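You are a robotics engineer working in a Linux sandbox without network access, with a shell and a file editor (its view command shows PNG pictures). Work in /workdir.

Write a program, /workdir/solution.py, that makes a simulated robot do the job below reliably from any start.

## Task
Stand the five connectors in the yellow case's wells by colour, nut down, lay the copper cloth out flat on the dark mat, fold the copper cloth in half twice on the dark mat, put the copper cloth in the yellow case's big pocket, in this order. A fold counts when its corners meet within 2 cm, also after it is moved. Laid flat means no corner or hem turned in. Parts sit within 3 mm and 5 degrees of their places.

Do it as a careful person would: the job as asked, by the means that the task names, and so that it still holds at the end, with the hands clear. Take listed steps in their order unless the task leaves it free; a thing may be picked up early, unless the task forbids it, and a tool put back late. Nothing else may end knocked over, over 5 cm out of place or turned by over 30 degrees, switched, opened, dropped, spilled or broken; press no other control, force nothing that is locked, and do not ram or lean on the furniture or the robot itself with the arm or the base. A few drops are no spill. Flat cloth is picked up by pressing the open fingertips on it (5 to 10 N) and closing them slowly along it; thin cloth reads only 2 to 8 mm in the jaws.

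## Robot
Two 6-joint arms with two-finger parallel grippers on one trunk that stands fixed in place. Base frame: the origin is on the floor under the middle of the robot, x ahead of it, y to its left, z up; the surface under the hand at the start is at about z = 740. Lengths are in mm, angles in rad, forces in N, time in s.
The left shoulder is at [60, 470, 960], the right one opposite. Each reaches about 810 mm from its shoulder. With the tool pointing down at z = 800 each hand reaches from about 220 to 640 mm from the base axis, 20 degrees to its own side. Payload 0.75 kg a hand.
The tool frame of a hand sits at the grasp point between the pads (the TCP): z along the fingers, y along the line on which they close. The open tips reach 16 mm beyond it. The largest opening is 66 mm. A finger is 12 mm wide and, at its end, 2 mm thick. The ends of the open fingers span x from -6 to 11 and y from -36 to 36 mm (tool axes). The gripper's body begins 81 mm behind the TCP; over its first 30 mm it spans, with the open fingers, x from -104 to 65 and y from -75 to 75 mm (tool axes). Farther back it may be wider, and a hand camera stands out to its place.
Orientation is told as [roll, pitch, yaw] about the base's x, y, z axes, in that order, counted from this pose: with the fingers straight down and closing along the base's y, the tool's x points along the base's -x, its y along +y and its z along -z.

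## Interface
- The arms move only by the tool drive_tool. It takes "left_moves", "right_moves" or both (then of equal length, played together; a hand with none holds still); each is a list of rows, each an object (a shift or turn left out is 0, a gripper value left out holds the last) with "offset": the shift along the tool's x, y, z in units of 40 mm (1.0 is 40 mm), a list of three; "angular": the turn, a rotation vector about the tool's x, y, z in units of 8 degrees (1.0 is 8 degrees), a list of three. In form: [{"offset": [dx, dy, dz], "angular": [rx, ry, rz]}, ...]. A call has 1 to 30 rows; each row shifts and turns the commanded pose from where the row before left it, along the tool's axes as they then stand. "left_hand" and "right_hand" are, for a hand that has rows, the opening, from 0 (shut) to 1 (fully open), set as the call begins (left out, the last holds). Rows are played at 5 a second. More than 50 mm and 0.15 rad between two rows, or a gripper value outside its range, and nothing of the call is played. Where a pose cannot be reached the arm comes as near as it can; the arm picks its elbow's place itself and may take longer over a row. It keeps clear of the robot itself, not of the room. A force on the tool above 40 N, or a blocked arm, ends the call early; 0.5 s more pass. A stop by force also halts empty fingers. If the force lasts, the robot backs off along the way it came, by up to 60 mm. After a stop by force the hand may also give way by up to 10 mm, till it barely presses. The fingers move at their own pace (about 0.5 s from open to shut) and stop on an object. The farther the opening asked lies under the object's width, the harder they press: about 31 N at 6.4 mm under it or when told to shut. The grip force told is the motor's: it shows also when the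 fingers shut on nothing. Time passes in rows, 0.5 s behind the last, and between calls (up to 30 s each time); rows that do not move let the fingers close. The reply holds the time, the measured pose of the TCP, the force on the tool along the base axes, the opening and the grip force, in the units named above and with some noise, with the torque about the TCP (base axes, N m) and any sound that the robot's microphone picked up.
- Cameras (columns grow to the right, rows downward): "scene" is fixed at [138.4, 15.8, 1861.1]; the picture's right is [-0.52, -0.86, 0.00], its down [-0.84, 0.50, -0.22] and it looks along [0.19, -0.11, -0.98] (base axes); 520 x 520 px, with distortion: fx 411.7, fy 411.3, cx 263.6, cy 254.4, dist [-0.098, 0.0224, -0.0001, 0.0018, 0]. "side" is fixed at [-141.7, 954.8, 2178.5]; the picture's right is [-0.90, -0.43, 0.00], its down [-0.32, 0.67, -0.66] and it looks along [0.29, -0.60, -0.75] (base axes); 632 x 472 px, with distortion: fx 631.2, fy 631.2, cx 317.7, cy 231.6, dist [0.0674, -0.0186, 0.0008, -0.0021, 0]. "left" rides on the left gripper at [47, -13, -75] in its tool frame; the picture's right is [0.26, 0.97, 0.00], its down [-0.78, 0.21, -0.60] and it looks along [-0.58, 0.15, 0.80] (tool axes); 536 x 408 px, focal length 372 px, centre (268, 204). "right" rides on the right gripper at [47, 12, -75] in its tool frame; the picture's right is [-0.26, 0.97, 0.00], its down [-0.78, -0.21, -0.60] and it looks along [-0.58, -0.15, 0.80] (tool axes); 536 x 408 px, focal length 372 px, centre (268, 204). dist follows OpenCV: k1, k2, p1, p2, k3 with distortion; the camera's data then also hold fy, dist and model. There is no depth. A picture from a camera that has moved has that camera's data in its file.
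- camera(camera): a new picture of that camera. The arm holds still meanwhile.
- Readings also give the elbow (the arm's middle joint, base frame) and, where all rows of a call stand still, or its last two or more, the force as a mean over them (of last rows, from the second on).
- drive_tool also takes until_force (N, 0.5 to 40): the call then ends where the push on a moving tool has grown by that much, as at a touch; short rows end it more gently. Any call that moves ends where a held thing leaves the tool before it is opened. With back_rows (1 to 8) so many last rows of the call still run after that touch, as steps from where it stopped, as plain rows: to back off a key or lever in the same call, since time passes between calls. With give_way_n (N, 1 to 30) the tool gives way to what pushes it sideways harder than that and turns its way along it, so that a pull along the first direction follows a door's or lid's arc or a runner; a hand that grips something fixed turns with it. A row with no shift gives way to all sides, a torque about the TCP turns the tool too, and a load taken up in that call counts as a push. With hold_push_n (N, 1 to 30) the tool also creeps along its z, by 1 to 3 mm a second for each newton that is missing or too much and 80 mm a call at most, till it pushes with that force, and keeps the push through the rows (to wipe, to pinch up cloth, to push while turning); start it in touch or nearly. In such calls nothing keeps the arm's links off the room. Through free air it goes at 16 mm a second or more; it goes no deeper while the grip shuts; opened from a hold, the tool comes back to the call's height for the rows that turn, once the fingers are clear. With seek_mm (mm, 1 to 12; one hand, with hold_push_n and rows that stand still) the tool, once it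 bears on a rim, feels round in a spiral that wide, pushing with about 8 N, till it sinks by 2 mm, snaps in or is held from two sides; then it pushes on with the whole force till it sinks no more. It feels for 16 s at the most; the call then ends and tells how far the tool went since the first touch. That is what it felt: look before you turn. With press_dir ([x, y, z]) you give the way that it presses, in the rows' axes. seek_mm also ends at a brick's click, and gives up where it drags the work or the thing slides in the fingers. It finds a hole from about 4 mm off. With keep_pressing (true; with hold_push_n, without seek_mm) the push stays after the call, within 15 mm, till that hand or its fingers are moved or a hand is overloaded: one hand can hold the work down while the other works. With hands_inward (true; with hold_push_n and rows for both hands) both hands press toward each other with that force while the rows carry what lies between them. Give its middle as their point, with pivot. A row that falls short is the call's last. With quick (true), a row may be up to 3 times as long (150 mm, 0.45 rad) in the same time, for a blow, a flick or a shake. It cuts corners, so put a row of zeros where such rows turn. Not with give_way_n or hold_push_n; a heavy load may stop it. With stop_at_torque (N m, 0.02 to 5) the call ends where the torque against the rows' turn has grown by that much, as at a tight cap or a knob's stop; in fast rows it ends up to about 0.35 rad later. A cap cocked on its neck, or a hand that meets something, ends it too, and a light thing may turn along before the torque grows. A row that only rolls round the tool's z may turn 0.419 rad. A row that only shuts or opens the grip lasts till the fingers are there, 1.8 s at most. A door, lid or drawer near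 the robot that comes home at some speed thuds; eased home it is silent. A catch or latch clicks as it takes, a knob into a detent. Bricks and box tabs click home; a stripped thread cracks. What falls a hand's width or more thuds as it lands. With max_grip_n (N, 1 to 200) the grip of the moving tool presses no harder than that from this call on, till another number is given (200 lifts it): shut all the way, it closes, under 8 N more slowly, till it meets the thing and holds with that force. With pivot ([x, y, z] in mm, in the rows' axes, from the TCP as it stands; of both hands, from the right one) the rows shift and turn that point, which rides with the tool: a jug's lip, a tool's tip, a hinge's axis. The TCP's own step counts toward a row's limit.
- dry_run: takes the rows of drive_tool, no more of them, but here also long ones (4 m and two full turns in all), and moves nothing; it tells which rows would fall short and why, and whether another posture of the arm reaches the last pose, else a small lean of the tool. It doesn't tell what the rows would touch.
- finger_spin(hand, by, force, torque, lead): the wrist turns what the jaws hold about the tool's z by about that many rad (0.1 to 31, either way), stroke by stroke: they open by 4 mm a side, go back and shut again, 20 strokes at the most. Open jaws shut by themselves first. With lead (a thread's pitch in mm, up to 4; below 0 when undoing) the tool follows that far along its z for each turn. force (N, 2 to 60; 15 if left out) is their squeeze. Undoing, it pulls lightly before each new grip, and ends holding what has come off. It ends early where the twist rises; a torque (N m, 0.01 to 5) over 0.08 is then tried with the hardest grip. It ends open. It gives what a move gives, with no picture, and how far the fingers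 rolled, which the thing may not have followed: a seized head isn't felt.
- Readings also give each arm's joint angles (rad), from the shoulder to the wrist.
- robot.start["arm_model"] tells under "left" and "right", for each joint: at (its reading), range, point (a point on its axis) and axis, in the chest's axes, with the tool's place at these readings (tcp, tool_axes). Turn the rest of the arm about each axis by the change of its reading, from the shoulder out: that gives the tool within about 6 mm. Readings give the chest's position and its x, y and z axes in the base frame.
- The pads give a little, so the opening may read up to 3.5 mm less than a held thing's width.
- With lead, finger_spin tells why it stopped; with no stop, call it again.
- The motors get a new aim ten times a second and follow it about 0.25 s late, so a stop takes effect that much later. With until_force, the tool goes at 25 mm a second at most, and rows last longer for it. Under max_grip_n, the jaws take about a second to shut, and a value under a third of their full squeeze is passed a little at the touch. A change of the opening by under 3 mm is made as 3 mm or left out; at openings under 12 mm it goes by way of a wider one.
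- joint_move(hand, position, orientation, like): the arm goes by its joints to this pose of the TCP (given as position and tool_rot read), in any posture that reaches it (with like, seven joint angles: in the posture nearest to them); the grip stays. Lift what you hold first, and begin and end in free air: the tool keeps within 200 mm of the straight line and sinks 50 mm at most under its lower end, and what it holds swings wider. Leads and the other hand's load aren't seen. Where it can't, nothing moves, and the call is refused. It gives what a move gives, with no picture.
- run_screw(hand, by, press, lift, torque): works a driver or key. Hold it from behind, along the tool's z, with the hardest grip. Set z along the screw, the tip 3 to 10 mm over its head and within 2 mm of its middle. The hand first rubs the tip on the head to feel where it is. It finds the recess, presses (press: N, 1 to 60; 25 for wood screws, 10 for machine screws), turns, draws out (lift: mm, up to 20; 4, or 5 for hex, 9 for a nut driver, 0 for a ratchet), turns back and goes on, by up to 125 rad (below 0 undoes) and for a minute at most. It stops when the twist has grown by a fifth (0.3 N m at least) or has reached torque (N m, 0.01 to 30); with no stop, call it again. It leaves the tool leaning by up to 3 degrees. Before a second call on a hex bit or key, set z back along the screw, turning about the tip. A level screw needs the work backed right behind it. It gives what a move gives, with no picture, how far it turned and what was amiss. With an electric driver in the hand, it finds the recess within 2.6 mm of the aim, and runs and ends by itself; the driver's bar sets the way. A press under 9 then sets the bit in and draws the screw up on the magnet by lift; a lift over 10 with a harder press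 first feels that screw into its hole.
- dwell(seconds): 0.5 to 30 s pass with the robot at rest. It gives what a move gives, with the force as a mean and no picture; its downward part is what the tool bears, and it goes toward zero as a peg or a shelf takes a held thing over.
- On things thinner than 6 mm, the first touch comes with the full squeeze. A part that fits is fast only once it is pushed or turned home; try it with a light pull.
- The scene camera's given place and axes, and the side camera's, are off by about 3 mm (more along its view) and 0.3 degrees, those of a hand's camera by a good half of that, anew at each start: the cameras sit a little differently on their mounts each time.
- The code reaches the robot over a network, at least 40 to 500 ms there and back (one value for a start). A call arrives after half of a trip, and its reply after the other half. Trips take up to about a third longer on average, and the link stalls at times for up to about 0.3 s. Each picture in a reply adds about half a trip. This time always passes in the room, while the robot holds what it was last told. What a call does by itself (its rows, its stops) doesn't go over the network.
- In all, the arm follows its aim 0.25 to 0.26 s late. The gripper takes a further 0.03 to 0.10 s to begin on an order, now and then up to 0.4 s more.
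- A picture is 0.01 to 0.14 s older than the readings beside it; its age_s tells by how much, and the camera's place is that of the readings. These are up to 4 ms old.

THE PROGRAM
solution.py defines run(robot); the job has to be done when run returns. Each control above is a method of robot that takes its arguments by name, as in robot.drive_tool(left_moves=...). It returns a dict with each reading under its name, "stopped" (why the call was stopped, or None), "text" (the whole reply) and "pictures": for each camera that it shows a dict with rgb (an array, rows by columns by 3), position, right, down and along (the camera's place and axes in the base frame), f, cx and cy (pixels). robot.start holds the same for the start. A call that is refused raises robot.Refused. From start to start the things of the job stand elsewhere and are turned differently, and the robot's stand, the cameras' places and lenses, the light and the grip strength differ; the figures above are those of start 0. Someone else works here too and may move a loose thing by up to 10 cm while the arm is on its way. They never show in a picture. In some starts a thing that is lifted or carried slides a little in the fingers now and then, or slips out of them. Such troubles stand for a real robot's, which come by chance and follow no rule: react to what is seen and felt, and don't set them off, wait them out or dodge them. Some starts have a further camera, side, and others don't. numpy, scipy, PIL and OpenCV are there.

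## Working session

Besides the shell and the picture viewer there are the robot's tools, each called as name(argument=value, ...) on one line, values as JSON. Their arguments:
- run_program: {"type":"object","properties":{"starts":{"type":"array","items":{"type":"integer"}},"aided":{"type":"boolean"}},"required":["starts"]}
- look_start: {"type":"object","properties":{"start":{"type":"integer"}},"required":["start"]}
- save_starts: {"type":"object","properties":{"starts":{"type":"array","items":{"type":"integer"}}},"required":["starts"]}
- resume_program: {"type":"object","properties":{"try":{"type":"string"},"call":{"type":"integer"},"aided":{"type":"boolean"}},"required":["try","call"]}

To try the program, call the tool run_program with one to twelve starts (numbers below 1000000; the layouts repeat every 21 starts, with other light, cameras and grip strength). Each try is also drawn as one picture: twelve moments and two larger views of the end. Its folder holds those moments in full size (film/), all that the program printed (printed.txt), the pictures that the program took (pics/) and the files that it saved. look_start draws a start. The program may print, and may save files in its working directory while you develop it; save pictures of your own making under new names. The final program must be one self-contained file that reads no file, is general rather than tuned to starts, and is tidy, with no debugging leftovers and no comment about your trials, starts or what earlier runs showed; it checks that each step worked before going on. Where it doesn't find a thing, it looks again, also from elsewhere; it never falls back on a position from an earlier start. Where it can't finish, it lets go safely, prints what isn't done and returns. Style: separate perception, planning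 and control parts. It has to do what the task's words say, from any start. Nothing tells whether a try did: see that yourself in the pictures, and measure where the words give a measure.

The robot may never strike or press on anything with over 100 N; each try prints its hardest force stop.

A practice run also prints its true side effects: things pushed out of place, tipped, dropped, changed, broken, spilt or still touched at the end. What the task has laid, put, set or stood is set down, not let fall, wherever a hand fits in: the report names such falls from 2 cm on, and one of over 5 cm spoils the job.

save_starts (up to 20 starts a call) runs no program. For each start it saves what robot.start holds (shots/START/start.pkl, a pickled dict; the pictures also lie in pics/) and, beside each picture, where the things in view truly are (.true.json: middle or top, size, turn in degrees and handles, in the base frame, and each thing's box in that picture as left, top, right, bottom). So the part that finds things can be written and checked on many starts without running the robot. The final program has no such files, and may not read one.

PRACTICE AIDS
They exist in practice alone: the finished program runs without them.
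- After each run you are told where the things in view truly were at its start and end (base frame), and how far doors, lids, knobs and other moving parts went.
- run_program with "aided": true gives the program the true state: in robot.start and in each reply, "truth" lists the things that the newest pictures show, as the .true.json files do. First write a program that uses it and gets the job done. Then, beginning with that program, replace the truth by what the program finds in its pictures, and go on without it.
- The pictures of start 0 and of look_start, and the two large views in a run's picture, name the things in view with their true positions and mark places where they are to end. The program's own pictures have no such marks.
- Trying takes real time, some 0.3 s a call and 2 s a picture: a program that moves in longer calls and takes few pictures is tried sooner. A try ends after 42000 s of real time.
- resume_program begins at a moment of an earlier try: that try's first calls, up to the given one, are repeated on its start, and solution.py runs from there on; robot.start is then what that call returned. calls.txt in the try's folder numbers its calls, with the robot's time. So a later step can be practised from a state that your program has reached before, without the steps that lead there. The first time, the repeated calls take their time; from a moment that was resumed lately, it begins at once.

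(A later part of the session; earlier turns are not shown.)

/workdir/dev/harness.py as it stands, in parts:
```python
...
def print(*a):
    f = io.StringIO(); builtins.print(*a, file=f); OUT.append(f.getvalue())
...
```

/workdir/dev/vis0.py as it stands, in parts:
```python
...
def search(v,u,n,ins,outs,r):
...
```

```bash
cd /workdir/dev; cat > t113.py <<'E'
import glob,re,json,sys,numpy as np
N=np.linalg.norm
def pinches(runs):
  rows=[]
  for d in sorted(sum([glob.glob('/workdir/runs/%s_*'%r) for r in runs],[])):
    try: L=[l for l in open(d+'/log.txt') if 'text:' not in l]
    except: continue
    step=None; c=None; pend={}; T={}; rise={}; laid=[]
    for l in L:
        m=re.match(r'\[\d+\] ([A-Z_]+) t=',l)
        if m:
            step=m[1]
            if step in('OPEN_OUT','LAY_AGAIN','TURN_OVER','LAY_BY_NEAR_EDGE','FETCH','SMOOTH'): pend={}; laid=[]
        m=re.search(r'SHAPE (\S+) true (\S+)',l)
        if m:
            c=np.array(json.loads(m[2]),float)
            if step=='LAY_BY_EDGE':
                laid=list(pend.values()); pend={}
                for r in laid: r['share']=float(m[1].split('/')[0]); r['zl']=c[r['k'],2]-743; r['cl']=c[r['k']]
        for h,x in re.findall(r'([lr])\[\S+\] rise (\d+)',l): rise[h]=int(x)
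        m=re.search(r'touch (\d+) (.*)',l)
        if m: T={h:(int(m[1]),np.array(json.loads(at),float),json.loads(ms),int(ln)) for h,ms,at,ln in re.findall(r'([lr]) miss(\S+) at(\S+) yaw \S+ lean (\S+)',m[2])}
        m=re.search(r"\[(\d+)\] gaps (\[.*?\]) at (\[.*\]) (\[\[\S+\]\])$",l.strip())
        if m and c is not None and step in('OPEN_OUT','DRAW_OUT','LAY_TRIANGLE','LAY_AGAIN','TURN_OVER','LAY_BY_NEAR_EDGE'):
            c2=np.array(json.loads(m[4]),float)
            for (h,t),g,at in zip(T.items(),json.loads(m[2]),re.findall(r"'(\[\S+?\])\[",m[3])):
                at=np.array(json.loads(at),float); k=int(N(c2[:,:2]-at[:2],axis=1).argmin()) if step!='LAY_TRIANGLE' else int(N(c[:,:2]-t[1],axis=1).argmin())
                out=t[1]-at[:2]; out/=max(N(out),1e-9)
                r=dict(run=d.split('/')[-1].replace('start',''),call=int(m[1]),step=step,hand=h,k=k,open=t[0],gap=g,z0=c[k,2]-743,rise=rise.get(h,-1),d0=(c[k,:2]-at[:2])@out,s0=np.cross(np.r_[out,0],np.r_[c[k,:2]-at[:2],0])[2],d1=(c2[k,:2]-at[:2])@out,z1=c2[k,2]-743,miss=t[2][2],lean=t[3],other=np.sort(N(c[:,:2]-c[k,:2],axis=1))[1],oz=c[np.argsort(N(c[:,:2]-c[k,:2],axis=1))[1],2]-743)
                rows.append(r)
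                if g>.9: pend[h]=r
            c=c2
        m=re.search(r'BLUNT (\S+) (\S+) short (\S+) z (\S+)',l)
        if m:
            for r in laid:
                if N(r['cl'][:2]-json.loads(m[2]))<70 and 'b' not in r: r['b']=float(m[1]); r['s']=float(m[3])
  return rows
if __name__=='__main__':
  R=[r for r in pinches(sys.argv[2:]) if r['step']==sys.argv[1]]
  for r in sorted(R,key=lambda r:(r['gap']>.9,r['z1'])):
    print(r['run'],r['hand'],'K' if r['k']%2 else 'n',r['open'],'z0 %2d rise %2d d0 %2d side %3d oth %3d/%2d'%(r['z0'],r['rise'],r['d0'],r['s0'],r['other'],r['oz']),'-> gap %.1f d %3d z %2d'%(r['gap'],r['d1'],r['z1']),'| share %.2f z %2d'%(r['share'],r['zl']) if 'share' in r else '','b %2d s %2d'%(r['b'],r['s']) if 'b' in r else '')
E
python3 t113.py LAY_TRIANGLE 062 064 070 071 074 075
```

```text
070_151 l n 32 z0  0 rise  0 d0 19 side  -1 oth  40/ 0 -> gap 0.0 d   2 z -1  
071_166 l K 38 z0  0 rise  2 d0 28 side   3 oth  56/ 0 -> gap 0.0 d  37 z  0  
070_148 l K 32 z0  0 rise  4 d0  4 side  -4 oth  15/12 -> gap 1.6 d   4 z -1 | share 1.03 z  0 b  1 s  7
064_120 l K 38 z0  0 rise  0 d0 30 side  -4 oth  71/ 2 -> gap 1.9 d   5 z  0 | share 0.98 z  0 
064_121 l K 38 z0  8 rise  0 d0 23 side   2 oth 187/21 -> gap 2.0 d  -4 z  0 | share 0.82 z -2 
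064_122 l K 38 z0  8 rise  3 d0  2 side   3 oth  25/11 -> gap 1.8 d   0 z  0 | share 1.02 z  0 
064_127 l K 38 z0  2 rise  0 d0 15 side  12 oth  24/13 -> gap 2.3 d  15 z  0 | share 0.93 z  0 
070_144 l K 26 z0  0 rise  0 d0 19 side  -5 oth  40/ 1 -> gap 1.9 d   0 z  0 | share 0.76 z  0 
070_149 l K 32 z0  0 rise  0 d0 19 side   2 oth  51/ 0 -> gap 1.9 d   0 z  0 | share 1.02 z  0 b 10 s 13
070_151 l K 32 z0  0 rise  0 d0  9 side   5 oth  17/ 2 -> gap 2.0 d   0 z  0 | share 0.23 z  0 
070_151 l n 38 z0 -1 rise  0 d0 13 side  -1 oth  40/ 0 -> gap 1.8 d   1 z  0 | share 0.92 z  0 
070_152 l K 32 z0  0 rise  0 d0 17 side  -3 oth  49/ 0 -> gap 1.9 d  -1 z  0 | share 1.00 z  0 b 10 s  8
070_155 l K 32 z0  0 rise  0 d0 26 side   3 oth  65/17 -> gap 1.6 d   3 z  0 | share 1.04 z  0 b  9 s  6
070_155 l K 32 z0  0 rise  0 d0 26 side   4 oth 108/ 2 -> gap 1.6 d   3 z  0  
071_158 l K 38 z0  0 rise  0 d0 29 side  -1 oth  48/ 0 -> gap 2.1 d   0 z  0 | share 1.00 z  0 b  9 s 15
071_163 l K 38 z0  0 rise  0 d0 25 side  -2 oth  50/ 0 -> gap 2.4 d  -2 z  0 | share 1.02 z  0 b  9 s 11
074_188 l K 38 z0  0 rise  0 d0 12 side   7 oth  80/ 0 -> gap 2.5 d   0 z  0 | share 0.84 z  0 
075_191 r K 38 z0  0 rise  0 d0 26 side   5 oth  51/ 0 -> gap 2.0 d  -2 z  0 | share 0.76 z  0 
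075_192 l K 38 z0  0 rise  0 d0 30 side   2 oth  72/ 1 -> gap 2.4 d  -1 z  0 | share 0.93 z  0 
064_128 l K 38 z0  0 rise  0 d0 13 side   8 oth  41/ 0 -> gap 1.8 d   0 z  1 | share 0.98 z  0 
064_131 l K 38 z0  0 rise  0 d0 24 side  -1 oth  81/20 -> gap 2.4 d  -4 z  1 | share 1.00 z  1 
064_131 l K 38 z0  0 rise  0 d0  3 side  25 oth  19/11 -> gap 1.9 d  -2 z  1  
070_148 l K 32 z0  0 rise  0 d0 11 side  15 oth  15/ 0 -> gap 2.8 d   4 z  1 | share 0.89 z  0 
071_167 l K 38 z0  0 rise  1 d0 21 side  -1 oth 122/ 7 -> gap 2.0 d   0 z  1 | share 0.85 z  0 
070_150 l n 32 z0  0 rise  0 d0 20 side   4 oth  74/ 0 -> gap 1.6 d   0 z  3  
071_157 l K 38 z0  0 rise  0 d0 26 side  -2 oth  61/14 -> gap 1.7 d  -2 z  3 | share 0.99 z  0 b 11 s 11
071_166 l K 46 z0  0 rise  0 d0 40 side  -3 oth  50/ 0 -> gap 1.9 d   3 z  3 | share 1.03 z  0 b 13 s 11
064_125 l K 38 z0 10 rise  0 d0 27 side   7 oth  31/ 0 -> gap 3.0 d   1 z  4 | share 0.98 z  7 
070_145 l K 26 z0  0 rise  0 d0 12 side  -5 oth 165/11 -> gap 1.5 d  -1 z  6 | share 0.96 z  3 
070_153 l K 26 z0  0 rise  0 d0 15 side   2 oth 168/ 1 -> gap 1.5 d   1 z  6 | share 1.02 z  4 b  1 s  4
064_130 l K 38 z0  0 rise  0 d0 30 side   1 oth  61/ 0 -> gap 1.9 d   2 z  7 | share 1.03 z  5 
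070_150 l K 32 z0  8 rise  0 d0 18 side   3 oth 204/15 -> gap 1.3 d  -2 z  8 | share 1.03 z  4 b  1 s  7
064_126 l K 38 z0 11 rise  0 d0 33 side  -3 oth  89/32 -> gap 3.2 d   3 z 10 | share 0.95 z  2 
064_129 l K 38 z0  3 rise  0 d0 28 side   1 oth 165/ 0 -> gap 2.3 d   1 z 10 | share 0.93 z  7 
070_146 l K 32 z0  7 rise  0 d0 22 side  -4 oth  46/ 0 -> gap 1.4 d   1 z 11 | share 1.04 z  8 b  1 s  5
071_162 l n 38 z0  4 rise  2 d0 23 side   6 oth  29/ 1 -> gap 1.9 d   0 z 11 | share 1.02 z  4 b  1 s  4
070_152 l K 32 z0  4 rise  4 d0 19 side   0 oth 210/ 2 -> gap 1.2 d  -1 z 12 | share 0.99 z  8 
064_122 l n 38 z0  0 rise  0 d0 28 side   4 oth  70/12 -> gap 2.6 d   2 z 13 | share 1.03 z  5 
064_130 l n 38 z0  3 rise  0 d0 30 side   1 oth  38/ 0 -> gap 3.2 d   4 z 13  
071_163 l K 38 z0  3 rise  0 d0 24 side  -3 oth  90/ 0 -> gap 1.9 d  -1 z 13 | share 0.98 z  0 
071_164 l n 38 z0 12 rise  6 d0 26 side   0 oth  56/ 0 -> gap 2.0 d   1 z 13 | share 1.04 z  6 b  0 s  1
071_156 l n 38 z0  0 rise  0 d0 25 side   0 oth  67/ 3 -> gap 1.7 d  -1 z 15 | share 0.99 z  2 
071_159 l K 38 z0  6 rise  0 d0 26 side   0 oth  33/ 0 -> gap 1.6 d   0 z 15 | share 1.00 z  1 b  4 s -1
071_164 l K 38 z0  0 rise  2 d0 24 side   1 oth  30/ 4 -> gap 2.0 d   0 z 16 | share 1.03 z  8 b  1 s  3
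074_190 r K 38 z0 10 rise  4 d0 27 side   1 oth  49/12 -> gap 2.0 d   1 z 16 | share 0.95 z  0 b 27 s 33
064_124 l n 38 z0  8 rise  0 d0 30 side  -7 oth 199/29 -> gap 1.7 d   1 z 17 | share 0.95 z  0 
071_161 l K 38 z0  9 rise  6 d0 21 side   0 oth  82/10 -> gap 2.0 d  -2 z 17 | share 0.75 z  5 
064_123 l K 38 z0  7 rise  0 d0 29 side  -3 oth 116/ 2 -> gap 2.0 d   2 z 18 | share 0.92 z  5 
070_147 l K 32 z0  9 rise  0 d0 19 side  -3 oth  75/ 0 -> gap 1.6 d  -2 z 18 | share 0.90 z  5 
064_123 l n 38 z0  3 rise  0 d0 30 side   0 oth 103/20 -> gap 1.8 d   2 z 19 | share 1.03 z  9 
070_154 l K 32 z0  9 rise  0 d0 21 side  -6 oth  71/ 0 -> gap 1.6 d  -1 z 19 | share 0.93 z  8 
075_193 r K 38 z0  5 rise  0 d0 29 side   1 oth  34/ 0 -> gap 1.8 d   0 z 19 | share 0.75 z  4 
071_160 l K 38 z0 14 rise  0 d0 25 side  -4 oth  56/ 0 -> gap 1.7 d  -3 z 20 | share 1.02 z 11 b  0 s  7
071_165 l K 38 z0 15 rise 15 d0 18 side   1 oth  94/ 2 -> gap 1.8 d  -2 z 21 | share 1.03 z 11 b  0 s  4
071_162 l K 38 z0 14 rise  0 d0 18 side   7 oth  30/ 1 -> gap 1.9 d  -4 z 22 | share 0.98 z  9 b  4 s  7
071_165 l n 38 z0  4 rise  0 d0 30 side  -6 oth  42/ 0 -> gap 1.8 d   0 z 22  
071_166 l K 38 z0 22 rise  7 d0 20 side   0 oth   8/ 0 -> gap 1.6 d   0 z 24 | share 0.22 z 10 
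071_156 l K 38 z0 12 rise  0 d0 31 side  -5 oth  51/ 0 -> gap 1.8 d   0 z 27 | share 0.98 z  9 b  0 s  5
070_155 l K 32 z0 13 rise  0 d0 27 side  -4 oth  81/ 2 -> gap 2.0 d   1 z 28 | share 0.48 z 18 
071_159 l K 38 z0 16 rise  2 d0 27 side  -1 oth  74/ 3 -> gap 1.8 d   0 z 28 | share 1.02 z 10 b  0 s  5
071_166 l K 38 z0 15 rise  0 d0 29 side  -2 oth  75/11 -> gap 1.9 d   2 z 30  
071_160 l K 38 z0 18 rise  0 d0 23 side  -5 oth 115/ 0 -> gap 1.7 d  -3 z 31 | share 1.01 z  9 b  1 s 10
```

```bash
cd /workdir/dev; python3 t113.py DRAW_OUT 064 070 071 074 075 | cut -c1-125
```

```text
070_144 r n 26 z0 34 rise 21 d0  5 side  -4 oth 172/ 0 -> gap 0.0 d   3 z -1  
070_146 r n 32 z0  0 rise  0 d0 22 side   1 oth 145/10 -> gap 0.0 d   5 z -1  
070_153 r n 26 z0  3 rise  3 d0 24 side  -5 oth  69/11 -> gap 0.0 d  10 z -1  
070_155 r n 32 z0  0 rise  2 d0 25 side  -1 oth 179/10 -> gap 0.0 d   2 z -1  
070_145 r n 26 z0  1 rise 10 d0  6 side   5 oth 117/ 0 -> gap 0.0 d   0 z  0  
070_146 r n 38 z0 -1 rise  2 d0 17 side   0 oth 131/10 -> gap 0.0 d  17 z  0  
070_152 r n 32 z0  0 rise  0 d0 19 side   0 oth 129/ 7 -> gap 0.0 d  15 z  0  
070_155 r n 32 z0 11 rise 11 d0 21 side  -6 oth  89/10 -> gap 0.0 d  11 z  0  
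071_157 l n 38 z0 32 rise 30 d0 -8 side   0 oth  90/-2 -> gap 0.0 d   0 z  0  
070_151 r K 32 z0  2 rise  9 d0 -6 side -27 oth 130/ 0 -> gap 0.0 d   0 z  1  
071_167 r n 38 z0  0 rise  0 d0 33 side   2 oth 126/20 -> gap 0.0 d  34 z  1  
070_147 r n 32 z0 14 rise 27 d0  9 side -44 oth 151/ 0 -> gap 0.0 d  -2 z  2  
071_167 r n 46 z0  1 rise  0 d0 35 side   0 oth 129/20 -> gap 0.0 d  34 z  2  
075_193 r n 38 z0  6 rise  0 d0 34 side   5 oth 189/16 -> gap 0.0 d  19 z  3  
071_157 r n 38 z0  0 rise  4 d0 28 side   9 oth 198/18 -> gap 0.0 d  20 z 11  
074_188 r n 38 z0  6 rise  6 d0 26 side   1 oth 153/ 0 -> gap 0.0 d  21 z 11  
071_159 r n 38 z0 30 rise 30 d0  4 side   3 oth 144/28 -> gap 0.0 d   9 z 12  
071_164 r n 38 z0 -1 rise  2 d0 31 side   7 oth 193/17 -> gap 1.8 d  -1 z -3 | share 1.03 z  0 b  4 s  7
071_161 l n 38 z0 -2 rise  0 d0 29 side   3 oth  43/13 -> gap 2.0 d  -2 z -2  
064_127 r n 38 z0  0 rise  4 d0 20 side -14 oth 104/15 -> gap 2.3 d   1 z -1 | share 0.93 z  0 
075_193 r n 46 z0  3 rise  0 d0 28 side   6 oth 180/16 -> gap 2.2 d  13 z -1  
064_120 r n 38 z0  0 rise  0 d0 29 side  -5 oth 152/ 4 -> gap 1.7 d   0 z  0 | share 0.98 z  7 
064_121 r n 38 z0  0 rise  0 d0 29 side   6 oth 106/ 7 -> gap 2.0 d   2 z  0 | share 0.82 z  5 
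064_124 r n 38 z0  0 rise 14 d0 -25 side  30 oth 132/ 2 -> gap 2.3 d -32 z  0  
064_130 r n 38 z0  0 rise  0 d0 25 side  -3 oth 139/16 -> gap 2.2 d  -1 z  0 | share 1.03 z  0 
064_131 l n 38 z0  0 rise  0 d0 32 side   5 oth 108/ 5 -> gap 2.2 d   0 z  0  
070_147 l K 32 z0 17 rise  0 d0  9 side   9 oth  71/ 4 -> gap 1.7 d   1 z  0  
070_151 r n 32 z0  0 rise  2 d0 20 side  -1 oth 140/ 5 -> gap 1.4 d  -1 z  0 | share 0.23 z 24 
070_152 l n 32 z0  0 rise  4 d0 20 side   3 oth  48/19 -> gap 1.9 d  -4 z  0  
070_153 l K 26 z0  0 rise  0 d0 21 side   2 oth  85/ 0 -> gap 1.7 d   3 z  0  
070_153 r K 26 z0  0 rise  0 d0 21 side  -1 oth  88/ 2 -> gap 1.7 d   2 z  0  
071_156 r n 38 z0  0 rise  4 d0  2 side  -4 oth 144/12 -> gap 2.0 d -11 z  0 | share 0.98 z  0 b  5 s 23
071_156 r K 38 z0  0 rise 21 d0 22 side  12 oth 164/ 6 -> gap 2.0 d  -3 z  0 | share 0.99 z 18 
071_157 l n 38 z0  7 rise  7 d0 34 side   0 oth  93/ 2 -> gap 2.2 d   1 z  0  
071_157 r n 38 z0  0 rise  0 d0 32 side   3 oth 120/ 8 -> gap 1.7 d  -1 z  0 | share 0.99 z  3 b  1 s  2
071_161 r n 38 z0  1 rise  0 d0 23 side   8 oth 108/26 -> gap 2.9 d   6 z  0 | share 0.75 z  0 
071_162 r n 38 z0  0 rise  0 d0 32 side   1 oth 135/ 8 -> gap 2.2 d   2 z  0 | share 0.98 z  2 b  4 s -2
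071_163 r n 38 z0  1 rise  2 d0 27 side  -7 oth 139/ 0 -> gap 1.9 d  13 z  0 | share 1.02 z  0 b  4 s  7
064_122 r n 38 z0  0 rise  0 d0 29 side  -1 oth 219/ 0 -> gap 1.8 d   2 z  1 | share 1.02 z  0 
064_129 r n 38 z0  0 rise  0 d0 33 side   3 oth 143/15 -> gap 1.8 d   3 z  1 | share 0.93 z  2 
070_154 r n 32 z0  0 rise  8 d0 24 side   1 oth 182/ 8 -> gap 2.1 d  -3 z  1 | share 0.93 z  0 
071_167 r n 56 z0  2 rise  0 d0 45 side   0 oth 128/20 -> gap 2.9 d   2 z  1 | share 0.85 z  3 
070_152 r n 32 z0  0 rise  0 d0 19 side   0 oth 166/ 0 -> gap 1.7 d  -3 z  2 | share 1.00 z 12 b  0 s  1
074_188 r n 46 z0 11 rise  0 d0 28 side   3 oth 151/ 0 -> gap 2.9 d   1 z  2 | share 0.84 z 12 
070_147 l n 32 z0  0 rise  0 d0 23 side   3 oth  70/ 2 -> gap 1.6 d  -1 z  4  
070_148 r n 32 z0  0 rise  0 d0 30 side  -2 oth 130/28 -> gap 1.6 d   1 z  4 | share 1.03 z  9 b  1 s  2
070_150 r n 32 z0  0 rise  0 d0 27 side   1 oth 148/22 -> gap 1.6 d   5 z  4 | share 1.03 z  9 b  1 s -1
064_121 l n 38 z0  0 rise  0 d0 32 side   7 oth  96/35 -> gap 2.3 d   3 z  5  
070_150 l n 32 z0  2 rise  2 d0 27 side   2 oth 138/30 -> gap 1.6 d   3 z  5  
071_159 l n 38 z0 14 rise  8 d0 27 side   0 oth  56/ 9 -> gap 1.2 d  10 z  5  
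074_189 l n 38 z0  2 rise  2 d0 29 side   1 oth  64/ 5 -> gap 2.1 d   0 z  5  
074_190 r n 38 z0  0 rise  0 d0 30 side   0 oth 132/16 -> gap 1.6 d   0 z  5  
075_192 r n 38 z0  4 rise  3 d0 22 side -25 oth 129/ 2 -> gap 1.7 d  21 z  5 | share 0.93 z  0 
070_149 r n 32 z0  0 rise  0 d0 23 side   2 oth 147/19 -> gap 1.7 d   0 z  6 | share 1.02 z 11 b  1 s  4
071_163 l n 38 z0  0 rise  0 d0 29 side   2 oth 108/-2 -> gap 5.8 d   0 z  6  
070_144 l n 26 z0  3 rise  0 d0 18 side   0 oth 147/11 -> gap 1.6 d   0 z  7  
070_146 r n 52 z0  0 rise  0 d0 33 side  -2 oth 133/ 9 -> gap 1.8 d   4 z  7 | share 1.04 z  2 b  2 s  4
071_164 r K 38 z0  3 rise  4 d0 31 side   0 oth 189/-2 -> gap 2.2 d   0 z  8 | share 1.04 z  4 b 12 s 17
064_124 r K 38 z0  5 rise  0 d0 25 side  -1 oth 119/ 0 -> gap 1.7 d  -3 z  9 | share 0.95 z 15 
071_157 r n 46 z0 11 rise  0 d0 33 side   8 oth 192/17 -> gap 1.4 d  10 z  9  
070_147 r n 38 z0  2 rise 17 d0 31 side -42 oth 149/ 0 -> gap 11.0 d  22 z 10 | share 0.90 z 14 
070_150 r K 32 z0 11 rise  8 d0 25 side  -3 oth 128/ 2 -> gap 2.4 d   4 z 10  
064_125 r n 38 z0 10 rise 11 d0 28 side   0 oth 134/15 -> gap 1.5 d   0 z 11 | share 0.98 z  7 
064_131 r n 38 z0  0 rise  0 d0 31 side   3 oth 122/ 8 -> gap 1.6 d   1 z 11  
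070_150 l K 32 z0  1 rise  0 d0 26 side   2 oth  95/-2 -> gap 1.6 d   3 z 11  
070_153 r n 38 z0 -1 rise  0 d0 24 side  -9 oth  59/ 9 -> gap 1.9 d   4 z 11 | share 1.02 z  3 b  1 s -9
071_160 r n 38 z0  0 rise  0 d0 31 side   7 oth 114/ 6 -> gap 1.7 d   0 z 11 | share 1.02 z 12 b  1 s  5
071_167 l n 38 z0  0 rise  0 d0 27 side   5 oth  95/ 9 -> gap 1.5 d   2 z 11  
064_124 l n 38 z0  0 rise  0 d0 27 side   0 oth 106/32 -> gap 2.1 d  -5 z 12  
070_148 r n 32 z0  2 rise  5 d0 25 side   1 oth 153/13 -> gap 1.6 d   1 z 12 | share 0.89 z 10 
070_151 r K 38 z0  1 rise  7 d0  3 side -31 oth 140/ 0 -> gap 2.4 d  -1 z 12 | share 0.92 z  8 
070_155 r n 32 z0  4 rise  5 d0 31 side  -5 oth 131/ 0 -> gap 1.6 d   2 z 12  
064_126 r n 38 z0 13 rise  0 d0 31 side  -2 oth 137/ 0 -> gap 1.5 d   0 z 13 | share 0.95 z 14 
064_129 l n 38 z0  4 rise  0 d0 32 side   0 oth  39/ 1 -> gap 1.6 d   1 z 13  
070_145 r n 38 z0  0 rise  0 d0 14 side   1 oth 113/ 0 -> gap 1.6 d  -4 z 13 | share 0.96 z  9 
070_152 r n 38 z0  0 rise  0 d0 24 side   0 oth 126/ 8 -> gap 1.7 d  -4 z 13 | share 0.99 z  6 
070_154 r n 32 z0  0 rise  0 d0 21 side   2 oth 120/11 -> gap 1.6 d  -2 z 13  
070_155 r n 38 z0  0 rise  9 d0 30 side  -9 oth  79/10 -> gap 1.8 d   0 z 13 | share 0.48 z 12 
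071_158 r n 38 z0  0 rise  0 d0 28 side   0 oth 130/ 9 -> gap 1.6 d   0 z 13 | share 1.00 z  7 b  1 s  1
071_163 r n 38 z0  4 rise  1 d0 28 side   1 oth  85/ 0 -> gap 3.4 d  -4 z 13 | share 0.98 z 13 
071_166 r n 38 z0 10 rise  0 d0 26 side -10 oth 207/10 -> gap 1.1 d   1 z 13 | share 0.22 z  0 
074_189 r n 38 z0 11 rise  0 d0 27 side -13 oth 160/ 2 -> gap 1.6 d   4 z 13  
075_191 r n 38 z0  0 rise  0 d0 31 side   6 oth 164/29 -> gap 1.5 d   0 z 13  
064_123 r n 38 z0  0 rise 14 d0 29 side   8 oth 125/13 -> gap 2.2 d   1 z 14 | share 0.92 z  2 
064_123 l K 38 z0 11 rise  0 d0 29 side  -8 oth  46/21 -> gap 2.0 d  -1 z 14  
064_123 r K 38 z0 15 rise 10 d0 25 side  -2 oth 119/ 4 -> gap 2.0 d   0 z 14 | share 1.03 z  6 
064_131 r n 38 z0 11 rise 10 d0 27 side   4 oth 130/15 -> gap 1.6 d   1 z 14 | share 1.00 z  5 
064_128 r n 38 z0  0 rise  0 d0 32 side   1 oth 113/13 -> gap 1.4 d   3 z 15 | share 0.98 z  3 
070_144 r n 38 z0 -1 rise  5 d0 23 side   4 oth 167/ 0 -> gap 1.8 d   3 z 15 | share 0.76 z 23 
070_145 l n 26 z0 25 rise 10 d0 13 side  -6 oth  73/ 0 -> gap 1.2 d  -4 z 15  
071_159 r n 38 z0  0 rise  0 d0 30 side   1 oth 169/ 0 -> gap 1.6 d   0 z 15 | share 1.00 z  0 b  0 s  3
071_161 r n 38 z0  0 rise  2 d0 25 side   5 oth 121/ 9 -> gap 1.6 d  -4 z 15  
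071_165 r n 38 z0  1 rise  0 d0 30 side   0 oth 109/ 8 -> gap 1.8 d   0 z 15 | share 1.03 z  6 b  2 s  5
064_122 r K 38 z0  9 rise  4 d0 33 side   8 oth 127/ 3 -> gap 3.1 d   2 z 16 | share 1.03 z 15 
075_192 l n 38 z0  2 rise  0 d0 33 side   0 oth  56/ 4 -> gap 1.7 d   1 z 16  
070_153 l K 26 z0 23 rise 11 d0 -17 side  77 oth  90/ 1 -> gap 2.4 d  -6 z 18  
071_165 r K 38 z0  8 rise  8 d0 27 side   3 oth 157/ 0 -> gap 1.8 d  -2 z 20  
071_166 r n 38 z0 15 rise  0 d0 38 side   5 oth  90/ 0 -> gap 1.6 d   1 z 20 | share 1.03 z  6 b  0 s  1
071_166 r n 38 z0  0 rise  0 d0 29 side  -1 oth 158/ 0 -> gap 1.6 d   0 z 20  
064_130 r K 38 z0  9 rise  6 d0 21 side -16 oth 119/ 0 -> gap 1.9 d   0 z 21  
071_160 r n 38 z0 17 rise 15 d0 24 side   6 oth 128/ 8 -> gap 1.7 d   0 z 21 | share 1.01 z  7 b  0 s -3
071_157 l n 46 z0  0 rise 19 d0 33 side  48 oth 111/ 0 -> gap 6.7 d  20 z 22  
071_162 r K 38 z0 16 rise 15 d0 28 side   2 oth 153/ 1 -> gap 1.9 d   1 z 22 | share 1.02 z  6 b  0 s -2
071_166 l n 38 z0  6 rise  5 d0 27 side   1 oth 144/22 -> gap 1.6 d   0 z 22  
070_155 r n 38 z0 -1 rise  0 d0 18 side  -5 oth 164/ 9 -> gap 1.6 d   1 z 23 | share 1.04 z  6 b  0 s -2
071_159 r n 46 z0 12 rise 16 d0 36 side   7 oth 155/28 -> gap 1.8 d   0 z 30 | share 1.02 z  7 b  1 s  4
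```

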